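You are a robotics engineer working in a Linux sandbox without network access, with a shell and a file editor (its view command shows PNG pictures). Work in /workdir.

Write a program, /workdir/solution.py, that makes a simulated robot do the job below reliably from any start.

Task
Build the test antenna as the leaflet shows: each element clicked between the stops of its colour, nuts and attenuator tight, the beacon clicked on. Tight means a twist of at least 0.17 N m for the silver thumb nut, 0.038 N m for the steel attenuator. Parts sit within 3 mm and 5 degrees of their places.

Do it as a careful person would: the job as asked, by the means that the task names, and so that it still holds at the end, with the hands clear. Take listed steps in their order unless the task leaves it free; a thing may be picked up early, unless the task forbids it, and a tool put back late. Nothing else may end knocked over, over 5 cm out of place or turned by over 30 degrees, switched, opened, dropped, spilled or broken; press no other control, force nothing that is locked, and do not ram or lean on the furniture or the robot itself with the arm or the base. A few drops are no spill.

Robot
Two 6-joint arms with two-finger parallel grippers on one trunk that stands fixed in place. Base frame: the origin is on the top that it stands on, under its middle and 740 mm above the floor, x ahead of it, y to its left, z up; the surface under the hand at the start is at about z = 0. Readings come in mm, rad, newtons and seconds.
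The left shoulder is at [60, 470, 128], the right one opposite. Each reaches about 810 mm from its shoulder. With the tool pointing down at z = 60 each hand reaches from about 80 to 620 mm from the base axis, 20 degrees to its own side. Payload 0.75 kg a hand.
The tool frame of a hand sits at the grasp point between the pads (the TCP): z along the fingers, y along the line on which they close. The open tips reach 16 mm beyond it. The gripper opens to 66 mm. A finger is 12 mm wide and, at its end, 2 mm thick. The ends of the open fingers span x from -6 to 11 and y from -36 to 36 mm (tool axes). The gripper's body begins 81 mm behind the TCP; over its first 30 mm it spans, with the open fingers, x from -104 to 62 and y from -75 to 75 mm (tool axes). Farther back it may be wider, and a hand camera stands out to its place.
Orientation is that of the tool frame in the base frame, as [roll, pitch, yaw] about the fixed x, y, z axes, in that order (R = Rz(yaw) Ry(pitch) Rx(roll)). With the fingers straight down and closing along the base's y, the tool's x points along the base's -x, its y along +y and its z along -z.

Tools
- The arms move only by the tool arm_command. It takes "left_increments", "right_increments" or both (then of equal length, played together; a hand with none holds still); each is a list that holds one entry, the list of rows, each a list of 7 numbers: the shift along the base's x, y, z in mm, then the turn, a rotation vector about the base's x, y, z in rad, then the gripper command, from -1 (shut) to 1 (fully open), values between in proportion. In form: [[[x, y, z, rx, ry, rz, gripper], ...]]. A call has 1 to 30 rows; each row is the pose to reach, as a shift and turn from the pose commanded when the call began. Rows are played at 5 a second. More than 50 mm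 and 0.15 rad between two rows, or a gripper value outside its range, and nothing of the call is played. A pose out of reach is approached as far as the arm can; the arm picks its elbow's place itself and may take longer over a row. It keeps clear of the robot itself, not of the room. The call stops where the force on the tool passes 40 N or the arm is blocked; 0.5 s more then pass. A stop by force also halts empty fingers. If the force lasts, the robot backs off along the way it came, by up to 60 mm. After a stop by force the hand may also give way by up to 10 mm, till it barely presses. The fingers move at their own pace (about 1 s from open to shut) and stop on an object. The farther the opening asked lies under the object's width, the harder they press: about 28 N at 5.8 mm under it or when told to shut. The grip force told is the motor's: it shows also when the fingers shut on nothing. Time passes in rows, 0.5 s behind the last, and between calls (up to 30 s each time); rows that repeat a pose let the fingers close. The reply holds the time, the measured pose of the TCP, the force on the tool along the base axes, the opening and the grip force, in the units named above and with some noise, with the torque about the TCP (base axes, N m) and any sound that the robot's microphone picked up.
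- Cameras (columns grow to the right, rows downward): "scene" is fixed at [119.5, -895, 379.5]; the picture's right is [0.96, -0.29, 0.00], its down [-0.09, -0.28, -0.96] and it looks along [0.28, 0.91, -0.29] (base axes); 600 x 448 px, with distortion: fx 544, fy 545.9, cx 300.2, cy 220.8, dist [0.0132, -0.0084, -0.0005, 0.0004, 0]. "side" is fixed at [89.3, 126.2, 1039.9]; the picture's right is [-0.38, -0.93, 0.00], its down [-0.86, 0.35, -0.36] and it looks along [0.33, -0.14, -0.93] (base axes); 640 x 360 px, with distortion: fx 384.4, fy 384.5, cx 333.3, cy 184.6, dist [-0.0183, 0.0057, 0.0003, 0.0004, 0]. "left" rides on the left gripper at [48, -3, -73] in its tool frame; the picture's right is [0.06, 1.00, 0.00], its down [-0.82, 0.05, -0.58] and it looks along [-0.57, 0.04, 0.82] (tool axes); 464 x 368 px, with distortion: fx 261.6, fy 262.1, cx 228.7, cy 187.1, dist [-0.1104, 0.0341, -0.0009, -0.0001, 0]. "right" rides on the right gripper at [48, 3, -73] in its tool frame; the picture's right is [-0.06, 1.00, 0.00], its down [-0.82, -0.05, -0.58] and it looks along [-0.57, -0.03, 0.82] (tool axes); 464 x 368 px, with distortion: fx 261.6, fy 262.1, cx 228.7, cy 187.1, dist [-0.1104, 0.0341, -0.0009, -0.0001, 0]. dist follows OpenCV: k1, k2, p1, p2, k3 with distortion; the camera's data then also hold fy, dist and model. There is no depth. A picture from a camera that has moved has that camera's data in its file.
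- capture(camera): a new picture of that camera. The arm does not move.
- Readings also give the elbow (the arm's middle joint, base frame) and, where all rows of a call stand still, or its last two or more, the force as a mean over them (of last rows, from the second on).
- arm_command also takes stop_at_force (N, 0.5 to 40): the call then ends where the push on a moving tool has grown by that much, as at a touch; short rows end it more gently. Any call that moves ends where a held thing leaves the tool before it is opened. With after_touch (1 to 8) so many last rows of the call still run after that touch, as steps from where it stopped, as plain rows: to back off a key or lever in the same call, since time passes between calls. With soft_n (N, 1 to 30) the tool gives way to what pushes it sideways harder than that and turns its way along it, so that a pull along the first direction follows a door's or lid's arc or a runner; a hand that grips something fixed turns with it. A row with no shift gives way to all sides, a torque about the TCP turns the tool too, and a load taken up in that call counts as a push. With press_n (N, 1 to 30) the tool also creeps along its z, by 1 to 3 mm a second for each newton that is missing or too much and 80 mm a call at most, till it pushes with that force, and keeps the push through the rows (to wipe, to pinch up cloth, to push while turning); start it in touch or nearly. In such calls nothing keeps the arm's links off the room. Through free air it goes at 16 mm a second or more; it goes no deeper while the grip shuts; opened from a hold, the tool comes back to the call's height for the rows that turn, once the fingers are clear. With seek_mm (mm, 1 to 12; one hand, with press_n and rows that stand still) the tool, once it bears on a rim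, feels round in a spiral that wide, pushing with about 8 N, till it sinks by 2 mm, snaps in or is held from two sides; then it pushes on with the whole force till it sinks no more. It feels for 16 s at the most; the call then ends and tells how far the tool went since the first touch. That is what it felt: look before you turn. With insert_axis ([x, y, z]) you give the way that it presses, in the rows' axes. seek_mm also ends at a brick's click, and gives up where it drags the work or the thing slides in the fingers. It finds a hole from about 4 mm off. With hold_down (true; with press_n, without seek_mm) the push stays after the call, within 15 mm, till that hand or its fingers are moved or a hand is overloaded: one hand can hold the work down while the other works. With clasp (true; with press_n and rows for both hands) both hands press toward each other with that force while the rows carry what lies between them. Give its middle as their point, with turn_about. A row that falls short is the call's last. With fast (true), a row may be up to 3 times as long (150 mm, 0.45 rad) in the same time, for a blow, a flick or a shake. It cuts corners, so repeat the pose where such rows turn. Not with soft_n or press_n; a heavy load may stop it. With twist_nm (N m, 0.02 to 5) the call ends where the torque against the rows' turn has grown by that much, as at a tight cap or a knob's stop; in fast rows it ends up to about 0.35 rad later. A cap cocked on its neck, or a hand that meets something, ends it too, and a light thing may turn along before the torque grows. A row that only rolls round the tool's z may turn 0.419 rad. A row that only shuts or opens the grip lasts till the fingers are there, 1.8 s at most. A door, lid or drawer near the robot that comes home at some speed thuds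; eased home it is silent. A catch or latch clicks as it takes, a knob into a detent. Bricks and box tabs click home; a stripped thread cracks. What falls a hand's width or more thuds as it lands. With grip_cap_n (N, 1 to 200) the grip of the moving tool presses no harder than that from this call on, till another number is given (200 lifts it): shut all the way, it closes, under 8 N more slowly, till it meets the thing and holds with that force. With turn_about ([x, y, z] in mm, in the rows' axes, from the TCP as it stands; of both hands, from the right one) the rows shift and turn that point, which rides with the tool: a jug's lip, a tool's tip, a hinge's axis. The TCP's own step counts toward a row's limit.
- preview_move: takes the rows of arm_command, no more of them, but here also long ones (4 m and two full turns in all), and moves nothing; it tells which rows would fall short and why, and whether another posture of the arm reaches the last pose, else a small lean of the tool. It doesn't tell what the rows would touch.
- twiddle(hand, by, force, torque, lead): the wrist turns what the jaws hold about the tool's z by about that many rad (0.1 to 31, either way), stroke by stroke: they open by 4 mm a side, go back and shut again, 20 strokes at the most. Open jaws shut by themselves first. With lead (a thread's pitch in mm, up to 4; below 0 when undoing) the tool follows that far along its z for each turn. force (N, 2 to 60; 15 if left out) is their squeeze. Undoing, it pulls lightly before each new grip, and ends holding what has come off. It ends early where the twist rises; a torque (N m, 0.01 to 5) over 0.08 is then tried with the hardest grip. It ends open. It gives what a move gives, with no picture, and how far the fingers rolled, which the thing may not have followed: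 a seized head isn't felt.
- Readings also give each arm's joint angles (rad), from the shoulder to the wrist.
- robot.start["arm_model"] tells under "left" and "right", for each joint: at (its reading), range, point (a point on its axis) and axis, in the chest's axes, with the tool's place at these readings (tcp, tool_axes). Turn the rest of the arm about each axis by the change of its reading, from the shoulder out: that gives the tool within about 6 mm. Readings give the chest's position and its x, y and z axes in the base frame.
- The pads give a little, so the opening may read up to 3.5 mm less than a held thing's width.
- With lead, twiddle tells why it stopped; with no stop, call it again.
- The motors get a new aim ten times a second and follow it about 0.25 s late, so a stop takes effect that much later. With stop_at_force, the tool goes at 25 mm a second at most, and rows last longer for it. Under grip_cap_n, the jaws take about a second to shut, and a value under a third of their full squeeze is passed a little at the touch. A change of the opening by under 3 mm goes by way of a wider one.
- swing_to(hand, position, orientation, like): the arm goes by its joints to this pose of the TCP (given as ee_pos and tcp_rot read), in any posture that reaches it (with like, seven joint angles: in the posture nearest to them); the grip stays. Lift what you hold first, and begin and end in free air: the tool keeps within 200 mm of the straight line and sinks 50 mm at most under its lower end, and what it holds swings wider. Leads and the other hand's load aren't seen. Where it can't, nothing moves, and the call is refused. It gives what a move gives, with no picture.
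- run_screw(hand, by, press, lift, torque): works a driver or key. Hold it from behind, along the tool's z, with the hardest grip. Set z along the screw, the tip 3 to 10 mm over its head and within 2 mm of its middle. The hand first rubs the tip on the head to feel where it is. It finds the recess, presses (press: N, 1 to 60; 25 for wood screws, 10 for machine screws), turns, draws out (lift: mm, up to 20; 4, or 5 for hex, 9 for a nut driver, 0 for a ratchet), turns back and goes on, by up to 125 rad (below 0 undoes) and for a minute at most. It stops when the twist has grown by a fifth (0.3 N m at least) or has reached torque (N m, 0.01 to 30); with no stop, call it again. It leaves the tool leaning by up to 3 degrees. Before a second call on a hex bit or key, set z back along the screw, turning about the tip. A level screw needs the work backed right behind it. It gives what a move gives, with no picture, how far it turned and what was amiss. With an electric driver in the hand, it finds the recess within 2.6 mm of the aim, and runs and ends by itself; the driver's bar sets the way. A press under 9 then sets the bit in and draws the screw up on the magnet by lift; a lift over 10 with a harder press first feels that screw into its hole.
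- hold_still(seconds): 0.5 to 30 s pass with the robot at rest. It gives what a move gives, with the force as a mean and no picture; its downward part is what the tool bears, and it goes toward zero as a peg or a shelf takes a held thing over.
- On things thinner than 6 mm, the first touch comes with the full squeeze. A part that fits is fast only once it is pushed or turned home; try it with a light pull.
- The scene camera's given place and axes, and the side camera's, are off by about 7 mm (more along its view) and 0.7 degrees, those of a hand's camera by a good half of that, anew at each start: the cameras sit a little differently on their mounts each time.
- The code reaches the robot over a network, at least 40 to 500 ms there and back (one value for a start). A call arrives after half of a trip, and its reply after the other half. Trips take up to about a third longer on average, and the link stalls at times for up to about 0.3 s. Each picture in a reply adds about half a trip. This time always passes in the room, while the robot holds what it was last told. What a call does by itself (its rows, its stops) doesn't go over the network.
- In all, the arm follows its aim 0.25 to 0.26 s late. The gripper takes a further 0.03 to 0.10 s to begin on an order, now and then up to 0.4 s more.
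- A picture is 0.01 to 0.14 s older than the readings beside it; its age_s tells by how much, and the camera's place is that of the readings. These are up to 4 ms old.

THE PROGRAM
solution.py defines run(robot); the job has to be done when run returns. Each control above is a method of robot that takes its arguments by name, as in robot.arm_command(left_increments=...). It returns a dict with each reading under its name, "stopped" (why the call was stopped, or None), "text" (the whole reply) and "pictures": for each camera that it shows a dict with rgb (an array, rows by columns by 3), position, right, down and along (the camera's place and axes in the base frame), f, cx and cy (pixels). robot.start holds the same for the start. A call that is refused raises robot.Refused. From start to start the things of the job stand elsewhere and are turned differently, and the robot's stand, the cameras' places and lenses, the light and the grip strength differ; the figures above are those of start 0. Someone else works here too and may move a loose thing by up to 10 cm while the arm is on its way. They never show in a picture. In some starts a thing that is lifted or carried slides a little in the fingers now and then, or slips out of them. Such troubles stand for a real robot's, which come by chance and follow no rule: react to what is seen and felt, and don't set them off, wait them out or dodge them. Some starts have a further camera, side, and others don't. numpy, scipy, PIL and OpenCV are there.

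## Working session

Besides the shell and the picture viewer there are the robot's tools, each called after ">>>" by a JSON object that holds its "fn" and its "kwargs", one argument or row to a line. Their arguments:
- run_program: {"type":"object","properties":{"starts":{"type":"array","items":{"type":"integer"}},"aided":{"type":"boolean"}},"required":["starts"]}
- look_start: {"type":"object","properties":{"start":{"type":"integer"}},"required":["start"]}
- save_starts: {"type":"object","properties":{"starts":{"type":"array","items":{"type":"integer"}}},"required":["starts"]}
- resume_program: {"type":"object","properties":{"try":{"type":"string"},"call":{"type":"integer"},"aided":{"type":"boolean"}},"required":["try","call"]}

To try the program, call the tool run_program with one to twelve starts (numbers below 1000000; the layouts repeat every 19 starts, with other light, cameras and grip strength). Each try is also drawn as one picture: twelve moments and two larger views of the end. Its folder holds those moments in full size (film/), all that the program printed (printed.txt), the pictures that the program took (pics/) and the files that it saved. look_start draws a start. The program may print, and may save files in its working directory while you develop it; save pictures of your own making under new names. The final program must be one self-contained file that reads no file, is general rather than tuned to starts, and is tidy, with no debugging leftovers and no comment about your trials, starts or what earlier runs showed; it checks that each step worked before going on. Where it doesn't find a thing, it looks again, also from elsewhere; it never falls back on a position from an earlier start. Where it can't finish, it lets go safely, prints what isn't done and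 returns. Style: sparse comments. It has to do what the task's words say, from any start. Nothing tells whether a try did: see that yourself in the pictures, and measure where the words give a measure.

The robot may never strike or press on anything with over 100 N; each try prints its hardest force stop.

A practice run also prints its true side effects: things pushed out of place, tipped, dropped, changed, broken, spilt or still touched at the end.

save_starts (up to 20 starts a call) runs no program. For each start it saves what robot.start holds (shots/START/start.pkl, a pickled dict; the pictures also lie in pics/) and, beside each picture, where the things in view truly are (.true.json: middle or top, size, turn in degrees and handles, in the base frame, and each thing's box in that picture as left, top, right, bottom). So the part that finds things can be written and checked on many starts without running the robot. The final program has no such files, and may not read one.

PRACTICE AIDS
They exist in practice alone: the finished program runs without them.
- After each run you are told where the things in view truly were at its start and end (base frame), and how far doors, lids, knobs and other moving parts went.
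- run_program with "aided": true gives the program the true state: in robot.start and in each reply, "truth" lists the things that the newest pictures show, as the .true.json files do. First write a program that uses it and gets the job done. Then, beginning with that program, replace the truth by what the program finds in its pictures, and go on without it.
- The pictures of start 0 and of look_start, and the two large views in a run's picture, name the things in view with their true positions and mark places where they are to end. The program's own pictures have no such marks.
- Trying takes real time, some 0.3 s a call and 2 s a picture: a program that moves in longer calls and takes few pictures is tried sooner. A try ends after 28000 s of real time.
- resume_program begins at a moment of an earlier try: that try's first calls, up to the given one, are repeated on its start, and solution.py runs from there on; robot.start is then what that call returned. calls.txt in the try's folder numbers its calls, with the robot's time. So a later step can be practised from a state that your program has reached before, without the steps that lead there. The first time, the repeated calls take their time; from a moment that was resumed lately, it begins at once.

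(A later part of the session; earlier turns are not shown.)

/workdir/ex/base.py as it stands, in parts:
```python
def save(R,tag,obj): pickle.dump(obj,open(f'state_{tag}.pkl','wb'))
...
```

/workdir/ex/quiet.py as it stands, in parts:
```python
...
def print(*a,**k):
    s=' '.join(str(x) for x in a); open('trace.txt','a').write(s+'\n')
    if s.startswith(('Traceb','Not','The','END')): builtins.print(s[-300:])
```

```bash
cd /workdir && cat src/30_view.py src/47_parts.py src/50_scene.py
```

```text
# ---------------------------------------------------------------- pictures


def tones(rgb):
    """Log brightness and two log colour ratios."""
    L = np.log(rgb + np.float32(0.06))
    return np.stack([np.log(rgb.max(-1) + np.float32(0.06)), L[..., 0] - L[..., 1], L[..., 2] - L[..., 1]], -1)


def likeness(tone, material):
    lo, hi, a, b, along, across = np.moveaxis(PALETTE[material], -1, 0)
    size = np.hypot(a, b) + 1e-6
    da, db = tone[..., 1] - a, tone[..., 2] - b
    off = np.maximum(np.maximum(lo - tone[..., 0], tone[..., 0] - hi), 0) / 0.15
    d = off ** 2 + ((da * a + db * b) / size / along) ** 2 + ((db * a - da * b) / size / across) ** 2
    return 1 / (1 + (d / 3) ** 2)


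def sample(image, uv):
    flat = np.clip(uv, -9, 9999).astype("f4").reshape(-1, 2)
    rows = np.pad(flat, ((0, 1024 - len(flat) % 1024), (0, 0))).reshape(-1, 1024, 2)
    out = cv2.remap(image, rows, None, cv2.INTER_LINEAR, borderMode=cv2.BORDER_REPLICATE)
    return out.reshape((-1,) + image.shape[2:])[:len(flat)].reshape(uv.shape[:-1] + image.shape[2:])


class View:
    """A picture, its camera's pose T, and what is known to stand in the way."""

    def __init__(self, picture, T, white):
        self.raw, self.T = picture["rgb"], T
        self.focal = np.array([picture["f"], picture.get("fy", picture["f"])])
        self.middle = np.array([picture["cx"], picture["cy"]])
        self.dist = np.array(picture.get("dist", np.zeros(5)), float)
        self.free = np.zeros(self.raw.shape[:2], np.uint8)
        self.free[3:-3, 3:-3] = 1
        self.screens, self.traces = [], {}
        self.balance(white)

    def balance(self, white):
        rgb = self.raw.astype("f4")
        burnt = np.clip((rgb.min(-1, keepdims=True) - 215) / 35, 0, 1)
        rgb /= np.float32(white)
        self.rgb = rgb + burnt * (rgb.mean(-1, keepdims=True) - rgb)

    def project(self, X):
        z = np.maximum(X[..., 2], 1)
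        x, y = np.clip(X[..., 0] / z, -2, 2), np.clip(X[..., 1] / z, -2, 2)
        k1, k2, p1, p2 = self.dist[:4]
        r = x * x + y * y
        k = 1 + r * (k1 + k2 * r) + 2 * (p1 * y + p2 * x)
        return np.stack([x * k + p2 * r, y * k + p1 * r], -1) * self.focal + self.middle

    def pixel(self, P):
        return self.project(at(inv(self.T), P))

    def rays(self, uv):
        xy = ((np.array(uv, float) - self.middle) / self.focal).reshape(-1, 1, 2)
        xy = cv2.undistortPoints(xy, np.eye(3), self.dist)[:, 0]
        return unit(np.c_[xy, np.ones(len(xy))]) @ self.T[:3, :3].T

    def ground(self, uv, z):
        d = self.rays(uv)
        return self.T[:3, 3] + d * ((z - self.T[2, 3]) / np.minimum(d[:, 2], -0.01))[:, None]

    def sees(self, P):
        ok = sample(self.free, self.pixel(P)) > 0
        for shape, T in self.screens:
            Ti = inv(T)
            ok[ok] = ~shape.hides(at(Ti, self.T[:3, 3]), at(Ti, P[ok]))
        return ok

    def outline(self, shape, T):
        """The visible edge points: index, whether on a solid's outline, pixel, outward normal, length."""
        C = inv(self.T) @ T
        eye = inv(C)[:3, 3]
        i, rim = shape.facing(eye)
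        ok = self.sees(at(T, shape.points[i]))
        ok[ok] = ~shape.hides(eye, shape.points[i[ok]])
        i, rim = i[ok], rim[ok]
        P = shape.points[i]
        uv, ahead, out = self.project(at(C, [P, P + 0.1 * shape.along[i], P + 0.1 * (shape.n1[i] + shape.n2[i])]))
        normal = unit(ahead - uv)[:, ::-1] * [1, -1]
        normal *= np.where(((out - uv) * normal).sum(1) < 0, -1, 1)[:, None]
        return i, rim, uv, normal, 10 * norm(ahead - uv, axis=1)

    def match(self, shape, T, reach):
        """For each edge point: the best edges nearby (offset, strength) and how it shifts with the pose."""
        i, rim, uv, normal, length = self.outline(shape, T)
        stride = 0.5 if reach < 6 else 1.0
        pad, half = int(2 / stride), int(1 / stride)
        s = np.arange(-int(reach / stride) - pad, int(reach / stride) + pad + 1) * stride
        line = uv[:, None] + s[:, None] * normal[:, None]
        side = (normal[:, ::-1] * [1, -1] * np.clip(length / 3, 0.5, 2)[:, None])[:, None]
        rgb = sample(self.rgb, np.stack([line - side, line, line + side])).mean(0)
        like = likeness(tones(rgb), shape.material[shape.owner[i], None])
        slope = norm(np.roll(rgb, -half, 1) - np.roll(rgb, half, 1), axis=2)
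        before, after = np.roll(slope, 1, 1), np.roll(slope, -1, 1)
        inner = np.maximum(np.roll(like, pad, 1), np.roll(like, half, 1))
        outer = np.roll(like, -pad, 1)
        contrast = slope / np.sqrt(rgb.mean(2) + 0.15)
        strength = contrast ** 2 / (contrast ** 2 + 0.07 ** 2) * (0.1 + 0.9 * inner)
        strength *= np.where(rim[:, None], 1 - 0.6 * outer, 0.1 + 0.6 * outer)
        strength *= (slope > before) & (slope >= after) & (abs(s) <= reach) & (sample(self.free, line) > 0)
        offset = s + 0.5 * stride * (after - before) / np.maximum(2 * slope - before - after, 1e-6)
        best = np.argsort(-strength, 1)[:, :3]
        strength, offset = np.take_along_axis(strength, best, 1), np.take_along_axis(offset, best, 1)
        P = shape.points[i]
        moved = self.project(at(inv(self.T) @ T, P + 0.1 * np.eye(3)[:, None]))
        g = 10 * ((moved - uv) * normal).sum(2).T
        return dict(index=i, offset=np.where(strength > 0, offset, 99), strength=strength, rim=rim,
                    weight=np.minimum(length, 6) / 6, J=np.c_[g, np.cross(P, g)])


def assign(m, shift, sigma):
    r = m["offset"] - shift[:, None]
    w = m["strength"] * np.exp(-0.5 * (r / sigma) ** 2)
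    total = w.sum(1)
    return (w * r).sum(1) / (total + 1e-9), m["weight"] * total / (total + 0.25)


def fit(views, shape, T0, cov, reaches=(8, 3), start=None):
    """Fits a shape's pose to the edges in the views; cov is that of T0, in its own axes.

    Gives the pose, the information gained, and the share of the outline that was found."""
    prior = np.linalg.inv(cov)
    T = T0 if start is None else start
    for reach in reaches:
        found = [v.match(shape, T, reach) for v in views]
        m = {key: np.concatenate([f[key] for f in found]) for key in found[0]}
        J, x, off = m["J"], np.zeros(6), unstep(inv(T0) @ T)
        for sigma in np.geomspace(reach / 2, max(0.6, reach / 8), 6):
            r, w = assign(m, J @ x, sigma)
            w = w / (0.8 * sigma) ** 2
            gained = J.T * w @ J
            x += np.linalg.solve(gained + prior, J.T @ (w * r) - prior @ (off + x))
        T = T @ step(x)
    hit = (m["strength"] * np.exp(-0.5 * (m["offset"] - (J @ x)[:, None]) ** 2)).max(1, initial=0)
    w = m["weight"] * np.where(m["rim"], 1, 0.3)
    return T, gained, float(np.minimum(hit / 0.4, 1) @ w / (w.sum() + 1))


# ---------------------------------------------------------------- the leaflet's steps, and ways to hold each part

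SCREWS, REVERSIBLE = ("nut", "attenuator"), ("post", "bush")
# Per kind, where to hold it: direction, height of the fingertips, width, and the steepest grasp that can mount it.
SIDES = {"post": [(0, 33, 19.8, 35), (0, 18, 19.8, -1)], "bush": [(0, 3, 24, 35)], "nut": [(0, 4, 24.6, 0)],
         "boom": [(0, 2, 15, 24), (180, 2, 15, 24)], "attenuator": [(0, 10, 13.6, 0)], "beacon": [(0, 19, 21.4, 35)],
         "white": [(90, 18, 21.8, 35), (0, 25, 20, -1), (0, -3, 22.6, -1), (0, 4, 22.6, -1)]}
ELEMENT_SIDES = [(90, 18.5, 13.6, 35), (0, 19.5, 13.6, -1), (0, 23, 13.6, -1), (0, -3, 22.6, -1), (0, 2, 22.6, -1)]
Grasp = namedtuple("Grasp", "tool width pitch mounts risk")


def grasps(kind):
    shape = SHAPES[kind]
    pitches = (12, 24, 35, 45, 55, 72, 90) + (() if kind in REVERSIBLE else (110, 125, 135, 145, 165))
    for pitch in [0] + [s * p for p in pitches for s in (1, -1)]:
        for yaw, height, width, steepest in SIDES.get(kind, ELEMENT_SIDES):
            for depth in [width / 7] if kind in ROUND else [1.2, -2.6] if abs(pitch) in (72, 90, 110) else [1.2]:
                R = rz(yaw) @ ry(-pitch) @ DOWN
                tip = (height + 5 * abs(np.sin(pitch * DEG))) * EZ + R[:, 2] * [depth, depth, 0]
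                tool = pose(tip - R @ (TIP * [0.2, 1, 1] if kind in SCREWS and not pitch else TIP), R)
                pads = at(tool, box((0, 4, 8), (width / 2 - 0.5,), (15, 13, 10, 7)))
                clear = min(apart(*piece, shape, HERE) for piece in hand(tool, width + 5)) > 1.3
                if clear and np.sum(shape.distance(pads) < 0) > (1 if kind in ROUND else 3):
                    risk = min(abs(pitch), 45) / 30 + 3 * (depth < 0)
                    yield Grasp(tool, width, abs(pitch), abs(pitch) <= steepest, risk)


class Part:
    """seat is its place on the part that bears it, and lead the way from where they first meet to that place."""

    def __init__(self, kind, bearer, seat, lead):
        self.kind, self.shape, self.bearer, self.seat, self.lead = kind, SHAPES[kind], bearer, seat, lead
        self.name = kind + " element" * (kind in ELEMENTS)
        self.T, self.last_seen, self.mounted, self.was_home, self.slack = None, None, False, False, 0
        self.grasps = list(grasps(kind))

    def goal(self):
        if self.bearer is None:
            return self.seat
        return (self.bearer.T if self.bearer.mounted else self.bearer.goal()) @ self.seat

    def middle(self):
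        return at(self.T, self.shape.middle)

    def started(self):
        """Whether it sits on its place, be it not yet home."""
        off = at(inv(self.goal()), self.T[:3, 3])
        return norm(off[:2]) < 3 and -3 < off[2] < self.lead + 2 and self.T[2, 2] > 0.99

    def lose(self):
        self.last_seen, self.T, self.mounted = self.middle(), None, False

    def twins(self, T):
        """The poses that look and serve the same as T."""
        yaws = range(0, 360, 15 if self.kind in ROUND else 360 if self.kind == "boom" else 180)
        flips = (0, 180) if self.kind in REVERSIBLE else (0,)
        return [T @ turned(HERE, rx(flip) @ rz(yaw), self.shape.middle) for flip in flips for yaw in yaws]


def leaflet():
    def pair(kind, z):
        return [Part(kind, None, pose((BASE_X, s * STUD_Y, z)), STUD_TOP - z) for s in (1, -1)]

    boom = Part("boom", None, pose((BASE_X, 0, 80), rz(-90)), STUD_TOP - 80)
    elements = [Part(colour, boom, pose((x, 0, BOOM_SIDE - LEG)), LEG) for colour, (x, _) in ELEMENTS.items()]
    attenuator = Part("attenuator", elements[0], pose(33.5 * EZ), 6)
    return [*pair("post", BASE_TOP), *pair("bush", 68), boom, *pair("nut", 95), *elements, attenuator,
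            Part("beacon", attenuator, pose(26.5 * EZ), 7.5)]


# ---------------------------------------------------------------- the scene: room to move, places to look from


def gaps(pieces, solids):
    return np.array([apart(*piece, *solid) - 3 * (piece[0] is PALM) for piece in pieces for solid in solids])


def room(pieces, solids):
    return gaps(pieces, solids).min()


def pointing(x, y, z, yaw, pitch):
    return pose((x, y, z), rz(yaw) @ ry(-pitch) @ DOWN)


class Scene:
    def __init__(self, robot):
        self.arms = [Arm(robot, "left"), Arm(robot, "right")]
        self.parts = leaflet()
        self.rng = np.random.default_rng(0)

    def solids(self, arm, *without):
        found = [(BENCH, HERE), (FURNITURE, HERE), (MAST, arm.foot)]
        for each in self.arms:
            found += [(STAND, each.foot @ pose(each.shoulder * [1, 1, 0]))]
            found += hand(each.tool(), each.gap) if each is not arm and each.parked else []
        return found + [(p.shape, p.T) for p in self.parts if p.T is not None and p not in (arm.held, *without)] + [
            (TABLE, HERE)]

    def load(self, arm, T, opening):
        return hand(T, opening) + ([(arm.held.shape, T @ arm.hold)] if arm.held else [])

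    # ---- travel

    def detours(self, arm, goal):
        def raised(T, z, x=np.inf):
            return pose((min(T[0, 3], x), T[1, 3], max(T[2, 3], z)), T[:3, :3])

        start = arm.tool()
        yield []
        for z in (90, 125, 160, 195, 240):
            yield [raised(start, z), raised(goal, z)]
        for z in (125, 170, 220):
            yield [raised(start, z), raised(start, z, 440), raised(goal, z, 440), raised(goal, z)]
        for _ in range(40):
            a, b = [T @ pose(-self.rng.uniform(0, 60) * EZ) for T in (start, goal)]
            p = at(arm.foot, self.rng.uniform([230, 0, 130], [420, 250, 250]) * [1, arm.side, 1])
            yield [a, raised(a, p[2]), pose(p, a[:3, :3]), pose(p, b[:3, :3]), raised(b, p[2]), b]

    def fly(self, arm, goal, opening=None):
        """Takes the hand to a pose through free air."""
        for other in self.arms:
            if other is not arm and not other.parked:
                self.park(other)
        solids, width = self.solids(arm), arm.gap if arm.held else max(arm.gap, opening or 0)

        def room_at(T):
            return room(self.load(arm, T, width), solids)

        ends = [(T[:3, 3], room_at(T) - 1) for T in (arm.tool(), goal)]
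        least, best = min(3, *(free for _, free in ends)), (15, None)
        for detour in self.detours(arm, goal):
            stops = [arm.q] + [arm.nearest(T) for T in detour + [goal]]
            legs = [(a, b) for a, b in zip(stops, stops[1:]) if abs(a - b).max() > 0.002]
            short = 0
            for T in (arm.tool(q) for leg in legs for q in arm.between(*leg, 18)):
                free = room_at(T)
                wanted = min(18, *(end + 0.15 * norm(T[:3, 3] - p) for p, end in ends))
                short = max(short, wanted - free if free > least else np.inf)
                if short > best[0] - 1:
                    break
            else:
                best = (short, legs)
            if best[0] < 2:
                break
        if best[1] is None:
            raise Trouble("no free way for the hand")
        arm.parked, path = False, []
        for a, b in best[1]:
            rows = arm.between(a, b, 30 if arm.held else 42)
            path += rows[:-1] + [b + (a - b) * 0.2 / len(rows), b]
        arm.play(path, opening)

    def rise(self, arm):
        """Lifts the hand, and what it holds, clear of what is round it."""
        start, solids, path = arm.tool(), self.solids(arm), []
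        way = EZ if arm.held else -start[:3, 2]
        for mm in range(5, 120, 5):
            T = shifted(start, mm * way)
            if norm(at(arm.tool(arm.nearest(T)), TIP) - at(T, TIP)) > 2:
                break
            path.append(arm.nearest(T))
            if mm > 25 and room(self.load(arm, T, arm.gap), solids) > 6:
                break
        arm.play(path, touching=True)

    def rest_pose(self, arm):
        return arm.foot @ pointing(360, 390 * arm.side, 225, -20 * arm.side, 0)

    def park(self, arm):
        self.fly(arm, self.rest_pose(arm), None if arm.held else OPEN)
        arm.parked = True

    # ---- looking

    def look(self, arm, subject=None):
        view = arm.look()
        view.arm, view.screens = arm, self.screens(arm, subject)
        return view

    def screens(self, arm, subject=None):
        return self.solids(arm, subject, *self.loose())[:-1]

    def loose(self):
        return [part for part in self.parts if part.T is not None and not part.started()]

    def calibrate(self):
        views = []
        for arm in self.arms:
            arm.play(arm.between(arm.q, arm.q - 0.3 * np.eye(6)[0]), touching=True)
        for arm, other in (self.arms, self.arms[::-1]):
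            other.play(other.between(other.q, other.joints(self.rest_pose(other))))
            other.parked, arm.parked, own = True, False, []
            for x, y, z, yaw, pitch in ((330, 300, 230, 0, -20), (310, 110, 230, 0, -10), (330, 60, 170, 60, 0),
                                        (380, 130, 170, -60, 10), (170, 90, 230, 0, -20)):
                arm.play(arm.between(arm.q, arm.joints(pointing(x, arm.side * y, z, arm.side * yaw, pitch))))
                own.append(self.look(arm))
            for view in own:
                view.screens = []
            arm.locate(own)
            arm.lens = own[0]
            views += own
        for view in views:
            view.screens = self.screens(view.arm)
        return views

    def outlooks(self, arm, points, distance):
        """Poses at random from which the camera has one of the points clear of the fingers."""
        solids = self.solids(arm)
        for lean in np.linspace(18, 60, 900):
            yaw, pitch, roll, ahead, aside, far = self.rng.uniform(-1, 1, 6) * [180, lean, lean, 6, lean / 3, 0.15]
            R, ray = rz(yaw) @ ry(pitch) @ rx(roll) @ DOWN, (ry(ahead - 18) @ rx(aside))[:, 2]
            T = pose(self.rng.choice(points) - R @ (arm.mount[:3, 3] + distance * (1 + far) * ray), R)
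            if T[2, 3] > 85 and arm.reaches(T) and room(hand(T, OPEN), solids) > 18:
                view = copy.copy(arm.lens)
                view.tool, view.T, view.q = T, T @ arm.mount, arm.joints(T)
                view.screens = self.screens(arm)
                yield view

    def scan(self, points, distance, known=(), times=2, most=16):
        """Takes pictures until each point has been seen from about that distance and from so many sides."""
        def sight(view):
            rays = view.T[:3, 3] - points
            worth = np.clip(5 - 3 * norm(rays, axis=1) / distance, 0, 1) * np.clip(5 * unit(rays)[:, 2] - 2.4, 0, 1)
            return view, unit(rays), worth * view.sees(points)

        def take(_, rays, worth):
            nonlocal lack
            lack = np.maximum(lack - worth, 0)
            for _, others, value in options:
                value *= 1 - worth * np.clip(1.5 - norm(others - rays, axis=1) / 0.25, 0, 1)

        def merit(option):
            view, _, worth = option
            effort = abs(view.q - view.arm.q).max() + 3 * view.arm.parked
            return np.minimum(worth, lack) @ (1 + lack) * (1 - 0.04 * effort)

        options = [sight(view) for arm in self.arms
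                   for view in itertools.islice(self.outlooks(arm, points, distance), 50 + len(points) // 5)]
        lack, chosen, views = np.full(len(points), float(times)), [], []
        for view in known:
            take(*sight(view))
        while options and len(chosen) < most:
            option = options.pop(int(np.argmax([merit(o) for o in options])))
            if np.minimum(option[2], lack).sum() < min(6, 0.3 * len(points)):
                break
            take(*option)
            chosen.append(option[0])
        while chosen:
            view = min(chosen, key=lambda v: (v.arm.parked, abs(v.q - v.arm.q).max()))
            chosen.remove(view)
            with reporting():
                self.fly(view.arm, view.tool, OPEN)
                views.append(self.look(view.arm))
        return views

    def spots(self, region, pitch=30):
        P = grid(region, pitch, 8).reshape(-1, 3)
        fixed = self.solids(self.arms[0], *self.parts)
        return P[np.all([shape.distance(at(inv(T), P)) > 3 for shape, T in fixed], axis=0)]
```

```bash
cd /workdir && python3 -c "
from PIL import Image
n=['d0772_sight','d0789_sight','d0800_sight','d0803_sight','d0818_sight','d0820_sight','d0852_sight','d0854_sight']
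ims=[Image.open('runs/046_start284/%s.jpg'%k) for k in n]
print(ims[0].size)
w,h=464,368
M=Image.new('RGB',(w*4,h*2))
for i,im in enumerate(ims): M.paste(im.resize((w,h)),((i%4)*w,(i//4)*h))
M.save('v/m284.png')
"; cat src/45_find.py | sed -n 1,110p; cat src/25_kit.py
```

```text
(696, 552)
# ---------------------------------------------------------------- finding parts

HERE = np.eye(4)
REGION = np.array([[20.0, -388.0], [735.0, 395.0]])
ROUND = ("post", "bush", "nut", "attenuator", "beacon")
DOUBTFUL, SURE = 0.35, 0.62
DISCS = ("bush", "nut")
PALE_OR_DARK = ("post", "bush", "nut", "black", "white")
TELLTALE = {"white": ("gold", "copper"), "post": ("black",), "bush": ("cream",), "nut": ("metal",),
            "attenuator": ("red", "gold"), "beacon": ("teal",)}


def heights():
    plan = np.zeros((900, 800), "f4")
    for solid in sorted(BENCH.solids, key=lambda v: v[:, 2].max()):
        if solid[:, 2].max() < 30 and np.ptp(solid[:, 0]) > 6:
            corners = cv2.convexHull((solid[:, :2] + [0, 450]).round().astype(np.int32))
            cv2.fillConvexPoly(plan, corners, solid[:, 2].max())
    return plan


HEIGHTS = heights()


def floor(P):
    return sample(HEIGHTS, np.asarray(P)[..., :2] + np.float32([0, 450]))


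def rested(shape, T):
    P = at(T, shape.probes)
    return shifted(T, np.max(floor(P) - P[:, 2]) * EZ)


def grid(region, pitch, height):
    P = np.stack(np.meshgrid(*[np.arange(a, b + 1, pitch) for a, b in np.transpose(region)]), -1)
    return np.dstack([P, floor(P) + height])


def edges(rgb):
    gx, gy = [cv2.Sobel(rgb, -1, i, 1 - i, scale=0.25) for i in (1, 0)]
    xx, yy, xy = (gx * gx).sum(2), (gy * gy).sum(2), (gx * gy).sum(2)
    return np.sqrt((xx + yy) / (rgb.mean(2) + 0.15)), np.arctan2(2 * xy, xx - yy) / 2


def trace(view, material):
    """Where the picture has edges of a material that are not the bench's own."""
    if not view.traces:
        contrast, plain = edges(view.rgb)[0], view.free.copy()
        _, _, uv, normal, length = view.outline(BENCH, HERE)
        along = normal[:, ::-1] * [1, -1] * length[:, None] / 2
        cv2.polylines(plain, np.stack([uv - along, uv + along], 1).round().astype(np.int32), False, 0, 4)
        view.traces[None] = (plain * contrast ** 2 / (contrast ** 2 + 0.1 ** 2))[::2, ::2]
    if material not in view.traces:
        like = likeness(tones(view.rgb[::2, ::2]), MATERIALS.index(material))
        blur = min(3 * view.focal[0] / (view.T[2, 3] - 20), 10)
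        view.traces[material] = cv2.GaussianBlur(cv2.dilate(like, None) * view.traces[None], (0, 0), blur)
    return view.traces[material]


def attitudes(kind):
    if kind in ROUND:
        tilts = (20, 40, 60, 75, 90) + ((105, 120, 150, 180) if kind not in ("post", "bush") else ())
        return np.array([np.eye(3)] + [rz(yaw) @ ry(t) for t in tilts for yaw in range(0, 360, 15)])
    tilts = [(0, 0), (22, 0), (38, 0), (0, 90), (0, 65), (0, 110), (0, 25), (18, 90), (-18, 90), (140, 0), (180, 0)]
    return np.array([rz(yaw) @ rx(a) @ ry(b) for a, b in tilts for yaw in range(0, 360 if a % 180 + b else 180, 12)])


def guesses(views, kind, place, count):
    """The resting poses near a place whose outlines best follow the edges, roughly scored."""
    shape, R = SHAPES[kind], attitudes(kind).astype("f4")
    rng = np.random.default_rng(0)
    corners = (shape.hull[np.unique((shape.hull / 4).round(), axis=0, return_index=True)[1]] - shape.middle).astype("f4")
    corners = corners @ R.transpose(0, 2, 1)
    spots = grid(place[:2] + [[-12], [12]], 3, 0).reshape(-1, 3).astype("f4")
    middles = np.repeat(spots[None], len(R), 0)
    middles[..., 2] = (floor(corners[:, None] + spots[:, None]) - corners[:, None, :, 2]).max(2)
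    chosen = rng.permutation(len(shape.points))[:500]
    skin = rng.permutation(len(shape.skin))[:40]
    materials, which = np.unique(np.r_[shape.material[shape.owner[chosen]], shape.skin_material[skin]], return_inverse=True)
    flat = np.stack(np.meshgrid(*[np.arange(-64, 64)] * 2), -1)
    total = 0
    for view in views:
        sight = unit(view.T[:3, 3] - place)
        axes = onto(EZ, sight)[:, :2].astype("f4")
        uv = view.pixel(place + flat @ axes.T)
        blur = 0.45 * norm(uv[64, 65] - uv[64, 64])
        rgb, free = sample(cv2.GaussianBlur(view.rgb, (0, 0), blur), uv), sample(view.free, uv) > 0
        contrast, facing = edges(rgb)
        like = np.array([likeness(tones(rgb), m) for m in materials])
        bins = [contrast / (contrast + 0.1) * np.cos(facing - k * np.pi / 8) ** 6 for k in range(8)]
        maps = [[cv2.blur(cv2.dilate(np.float32(b * cv2.dilate(m, None)), None), (3, 3)) for b in bins] for m in like]
        maps, like = np.where(free, maps, 0.25).astype("f4").ravel(), np.where(free, like, 0.5).astype("f4").ravel()

        def index(P):
            return (P @ axes).round().astype(np.int32) @ np.int32([1, 128])

        f1, f2 = [sight @ R @ n[chosen].T > 0 for n in (shape.n1, shape.n2)]
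        along = shape.along[chosen] @ R.transpose(0, 2, 1) @ axes
        w = ((f1 != f2) + 0.3 * (f1 & f2 & shape.sharp[chosen])) * norm(along, axis=2)
        layer = 8 * which[:len(chosen)] + (np.arctan2(along[..., 0], -along[..., 1]) * 8 / np.pi).round().astype(int) % 8
        rim = index((shape.points[chosen] - shape.middle) @ R.transpose(0, 2, 1)) + 128 * 128 * layer
        keep = np.argsort(-w * rng.uniform(0.5, 1, len(chosen)), 1)[:, :80]
        rim, w = np.take_along_axis(rim, keep, 1), np.take_along_axis(w, keep, 1).astype("f4")
        inside = index((shape.skin[skin] - shape.middle) @ R.transpose(0, 2, 1)) + 128 * 128 * which[len(chosen):]
        origin = index(middles - place)[..., None] + 64 * 129
        score = np.einsum("rsk,rk->rs", maps[origin + rim[:, None]], w / w.sum(1, keepdims=True))
        total = total + score * np.sqrt(like[origin + inside[:, None]].mean(2))
    best, order = total.argmax(1), np.argsort(-total.max(1))
    upright = R[order, 2, 2] > 0.99
    return [(total[r, best[r]] / len(views), pose(middles[r, best[r]] - R[r] @ shape.middle, attitudes(kind)[r]))
# ---------------------------------------------------------------- the kit, in the bench's frame

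# Per material: range of log brightness, log(R/G), log(B/G), spread along and across that hue.
COLOURS = {
    "table": (-0.5, 0.3, 0.01, -0.03, 0.05, 0.05), "board": (-0.7, -0.15, -0.16, -0.1, 0.05, 0.04),
    "mat": (-0.7, -0.15, -0.43, -0.15, 0.1, 0.05), "dark": (-1.9, -0.6, 0.0, 0.01, 0.06, 0.05),
    "paper": (-0.1, 0.6, 0.02, -0.04, 0.04, 0.04), "hole": (-2.8, -0.5, 0.01, 0.0, 0.2, 0.2),
    "metal": (-0.8, 0.6, -0.04, -0.02, 0.1, 0.05), "steel": (-0.85, 0.6, -0.02, -0.11, 0.08, 0.08),
    "gold": (-0.9, 0.5, 0.13, -0.6, 0.22, 0.07), "copper": (-0.8, 0.5, 0.35, -0.38, 0.22, 0.1),
    "black": (-2.6, -0.85, -0.1, -0.06, 0.17, 0.07), "white": (-0.6, 0.6, 0.0, -0.04, 0.05, 0.06),
    "cream": (-0.75, 0.6, -0.01, -0.06, 0.07, 0.06), "brown": (-1.5, -0.2, 0.33, -0.28, 0.13, 0.08),
    "red": (-1.0, 0.5, 0.95, -0.1, 0.3, 0.1), "orange": (-0.75, 0.5, 0.5, -0.75, 0.27, 0.12),
    "yellow": (-0.6, 0.6, 0.12, -1.1, 0.38, 0.08), "green": (-1.0, 0.3, -0.78, -0.57, 0.3, 0.07),
    "blue": (-1.0, 0.4, -0.53, 0.5, 0.23, 0.11), "purple": (-1.2, 0.3, 0.39, 0.62, 0.23, 0.1),
    "teal": (-1.2, 0.1, -0.7, 0.0, 0.22, 0.06),
}
MATERIALS = list(COLOURS)
PALETTE = np.array(list(COLOURS.values()), "f4")

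# Per element: the middle of its stops along the boom, and its length.
ELEMENTS = {"white": (-102, 62), "black": (-138, 68), "brown": (-64, 55), "red": (-30, 54), "orange": (4, 53),
            "yellow": (38, 52), "green": (72, 51), "blue": (106, 50), "purple": (140, 49)}
BASE_X, BASE_TOP, STUD_Y, STUD_TOP, BOARD_TOP = 365.0, 22.0, 176.0, 104.0, 8.0
LEG, BOOM_SIDE, SIDE_WALL = 9.0, 15.0, 710.0


def bench():
    arrow = (BASE_TOP - 1, BASE_TOP + 0.2)
    S = [(slab(130, 380, (0, BOARD_TOP), 10) + [355, 0, 0], "board"),
         (slab(150, 243.7, (0, 0.3), 10) + [140.5, 98.5, 0], "mat"),
         (slab(27.8, 191.8, (BOARD_TOP, BASE_TOP), 4) + [BASE_X, 0, 0], "dark"),
         (box(4.4, (-72, 0.1), arrow) + [357.3, 0, 0], "yellow"),
         (np.r_[box(13.2, (-72,), arrow), box((0,), (-98,), arrow)] + [357.3, 0, 0], "yellow"),
         (box((0, 2), 203.1, (0, 330)) @ ry(30).T + [526.1, 0, 8.5], "paper")]
    for s in (-1, 1):
        stud = [BASE_X, s * STUD_Y, 0]
        S += [(box(112.7, 7, (BOARD_TOP, 17.4)) + [361.1, s * 320.3, 0], "dark"),
              (box(16.8, 3.7, (BOARD_TOP, 15)) + [273, s * 120.1, 0], "dark"),
              (drum(2.9, BASE_TOP, 90.5, 12) + stud, "steel"),
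              (lathe((2.9, 90.5), (2.9, STUD_TOP - 2), (1.4, STUD_TOP), n=12) + stud, "metal")]
        S += [(drum(2.5, BOARD_TOP, 15, 12) + [x, s * y, 0], "dark")
              for x, y in ((295, 236), (360, 236), (425, 236), (450, 60))]
        for t in (-1, 1):
            S += [(box((t * 27.8, t * 34.5), (s * 178, s * 198.5), (BOARD_TOP, 12.5)) + [BASE_X, 0, 0], "dark"),
                  (box((t * 14, t * 34.5), (s * 191.8, s * 198.5), (BOARD_TOP, 12.5)) + [BASE_X, 0, 0], "dark")]
    return Shape(S, 7)


def saddle(half, colour):
    legs = [np.r_[box(half, (s * 7.7, s * 11.3), (4, LEG)), box(half, (s * 10, s * 11.3), (0,))] for s in (-1, 1)]
    return [(solid, colour) for solid in [box(half, 11.3, (LEG, 16.6))] + legs]


def parts():
    S = {colour: saddle(6.8, colour) + [(box(6.8, 6.8, (16.6, 32)), colour),
                                        (drum(1.3, -n / 2, n / 2, 12) @ rx(90).T + [0, 0, 14.3], "metal")]
         for colour, (_, n) in ELEMENTS.items()}
    S["white"] = saddle(10.9, "white") + [
        (box(10.9, 10, (16.6, 30)), "white"), (drum(4.6, 30, 32.6, 12), "gold"), (drum(2.9, 32.6, 39, 12), "gold"),
        (np.r_[box(1, 27, (15.5, 23.5)), box(1, 31, (19.5,))], "copper")]
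    S["post"] = [(drum(9.9, 0, 46), "black"), (drum(3.4, -0.1, 46.1, 12), "hole")]
    S["bush"] = [(drum(12, 0, 12, 28), "cream"), (drum(3.4, -0.1, 12.1, 12), "hole")]
    S["nut"] = [(drum(12.3, 3.7, 14, 28), "metal"), (drum(7, 0, 3.7, 12), "metal"), (drum(3.2, -0.1, 14.1, 12), "hole")]
    S["attenuator"] = [(drum(6.8, 0, 25.7), "steel"), (drum(6.9, 13.5, 20.9), "red"), (drum(2.7, 25.7, 34, 12), "gold")]
    S["beacon"] = [(drum(10.7, 10, 35.1), "teal"), (drum(6.2, 0, 10), "gold")]
    S["boom"] = [(box(190, 7.5, (0, BOOM_SIDE)), "metal")]
    for s in (-1, 1):
        S["boom"] += [(drum(3.7, -0.1, BOOM_SIDE + 0.1, 12) + [s * STUD_Y, 0, 0], "hole")]
        S["boom"] += [(box(1.3, 7.5, (BOOM_SIDE, 18.2)) + [x + s * (13 if colour == "white" else 9), 0, 0], colour)
                      for colour, (x, _) in ELEMENTS.items()]
    return {kind: Shape(solids, 3 if kind == "boom" else 1.5) for kind, solids in S.items()}


def finger(s, *depths):
    return np.concatenate([box((-1.4 - 0.358 * d, 8.63 + 0.206 * d), (s * 0.099 * d, s * (1.43 + 0.42 * d)), (15.9 - d,))
                           for d in depths])


BENCH, SHAPES = bench(), parts()
STUD = Shape([(drum(2.9, -30, -13.3, 12), "steel"), (lathe((2.9, -13.3), (2.9, -2), (1.4, 0), n=12), "metal")], 1)
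TABLE = Shape([(box((-47, 760), 720, (-30, 0)), "table")], 100)
# The tray, the bin and its heap, the leaflet's prop, the wall.
FURNITURE = Shape([(v, "dark") for v in (
    np.r_[box((208, 608), (398, 670), (0, 52)), box((230, 590), (430, 640), (76,))],
    box((208, 736), (-720, -391), (0, 80)),
    np.r_[box((250, 700), (-680, -425), (80,)), box((300, 660), (-600, -500), (185,))],
    np.r_[box((535, 745), 205, (0,)), box((695,), 205, (290,))], box((747, 760), 720, (0, 600)))], 12)
MAST = Shape([(drum(44, 0, 45, 12), "dark"), (drum(42, 45, 85, 12), "dark"),
              (np.r_[lathe((19, 80), n=8), lathe((19, 600), n=8) - 120 * EX], "dark")], 12)
STAND = Shape([(drum(113, 0, 22, 12), "black"), (drum(66, 22, 300, 12), "black")], 12)

TIP = np.array([3.6, 0, 15.9])
FINGERS = {s: Shape([(finger(s, 0, 50), "black")]) for s in (-1, 1)}
JAW = Shape([(np.r_[finger(1, 0, 56), box((-28, 29), (7, 29), (-74, -56))], "black")], 4)
JAW_SLICES = [finger(1, d, d + 15) for d in range(0, 90, 15)] + [box((0, 26), (5, 26), (-70, -44))]
# The fingers' rail, the camera, the bracket opposite, the wrist.
PALM = Shape([(v, "black") for v in (
    box((-38, 30), 78, (-101, -72)), box((30, 63), 14, (-91, -71)),
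    np.r_[box((-118, -38), 34, (-136, -112)), box((-112, -96), 34, (-93,))], drum(38, -225, -101, 8))], 10)


def hand(T, opening):
    return [(JAW, T @ pose((0, s * opening / 2, 0), np.diag([1, s, 1]))) for s in (-1, 1)] + [(PALM, T)]
```

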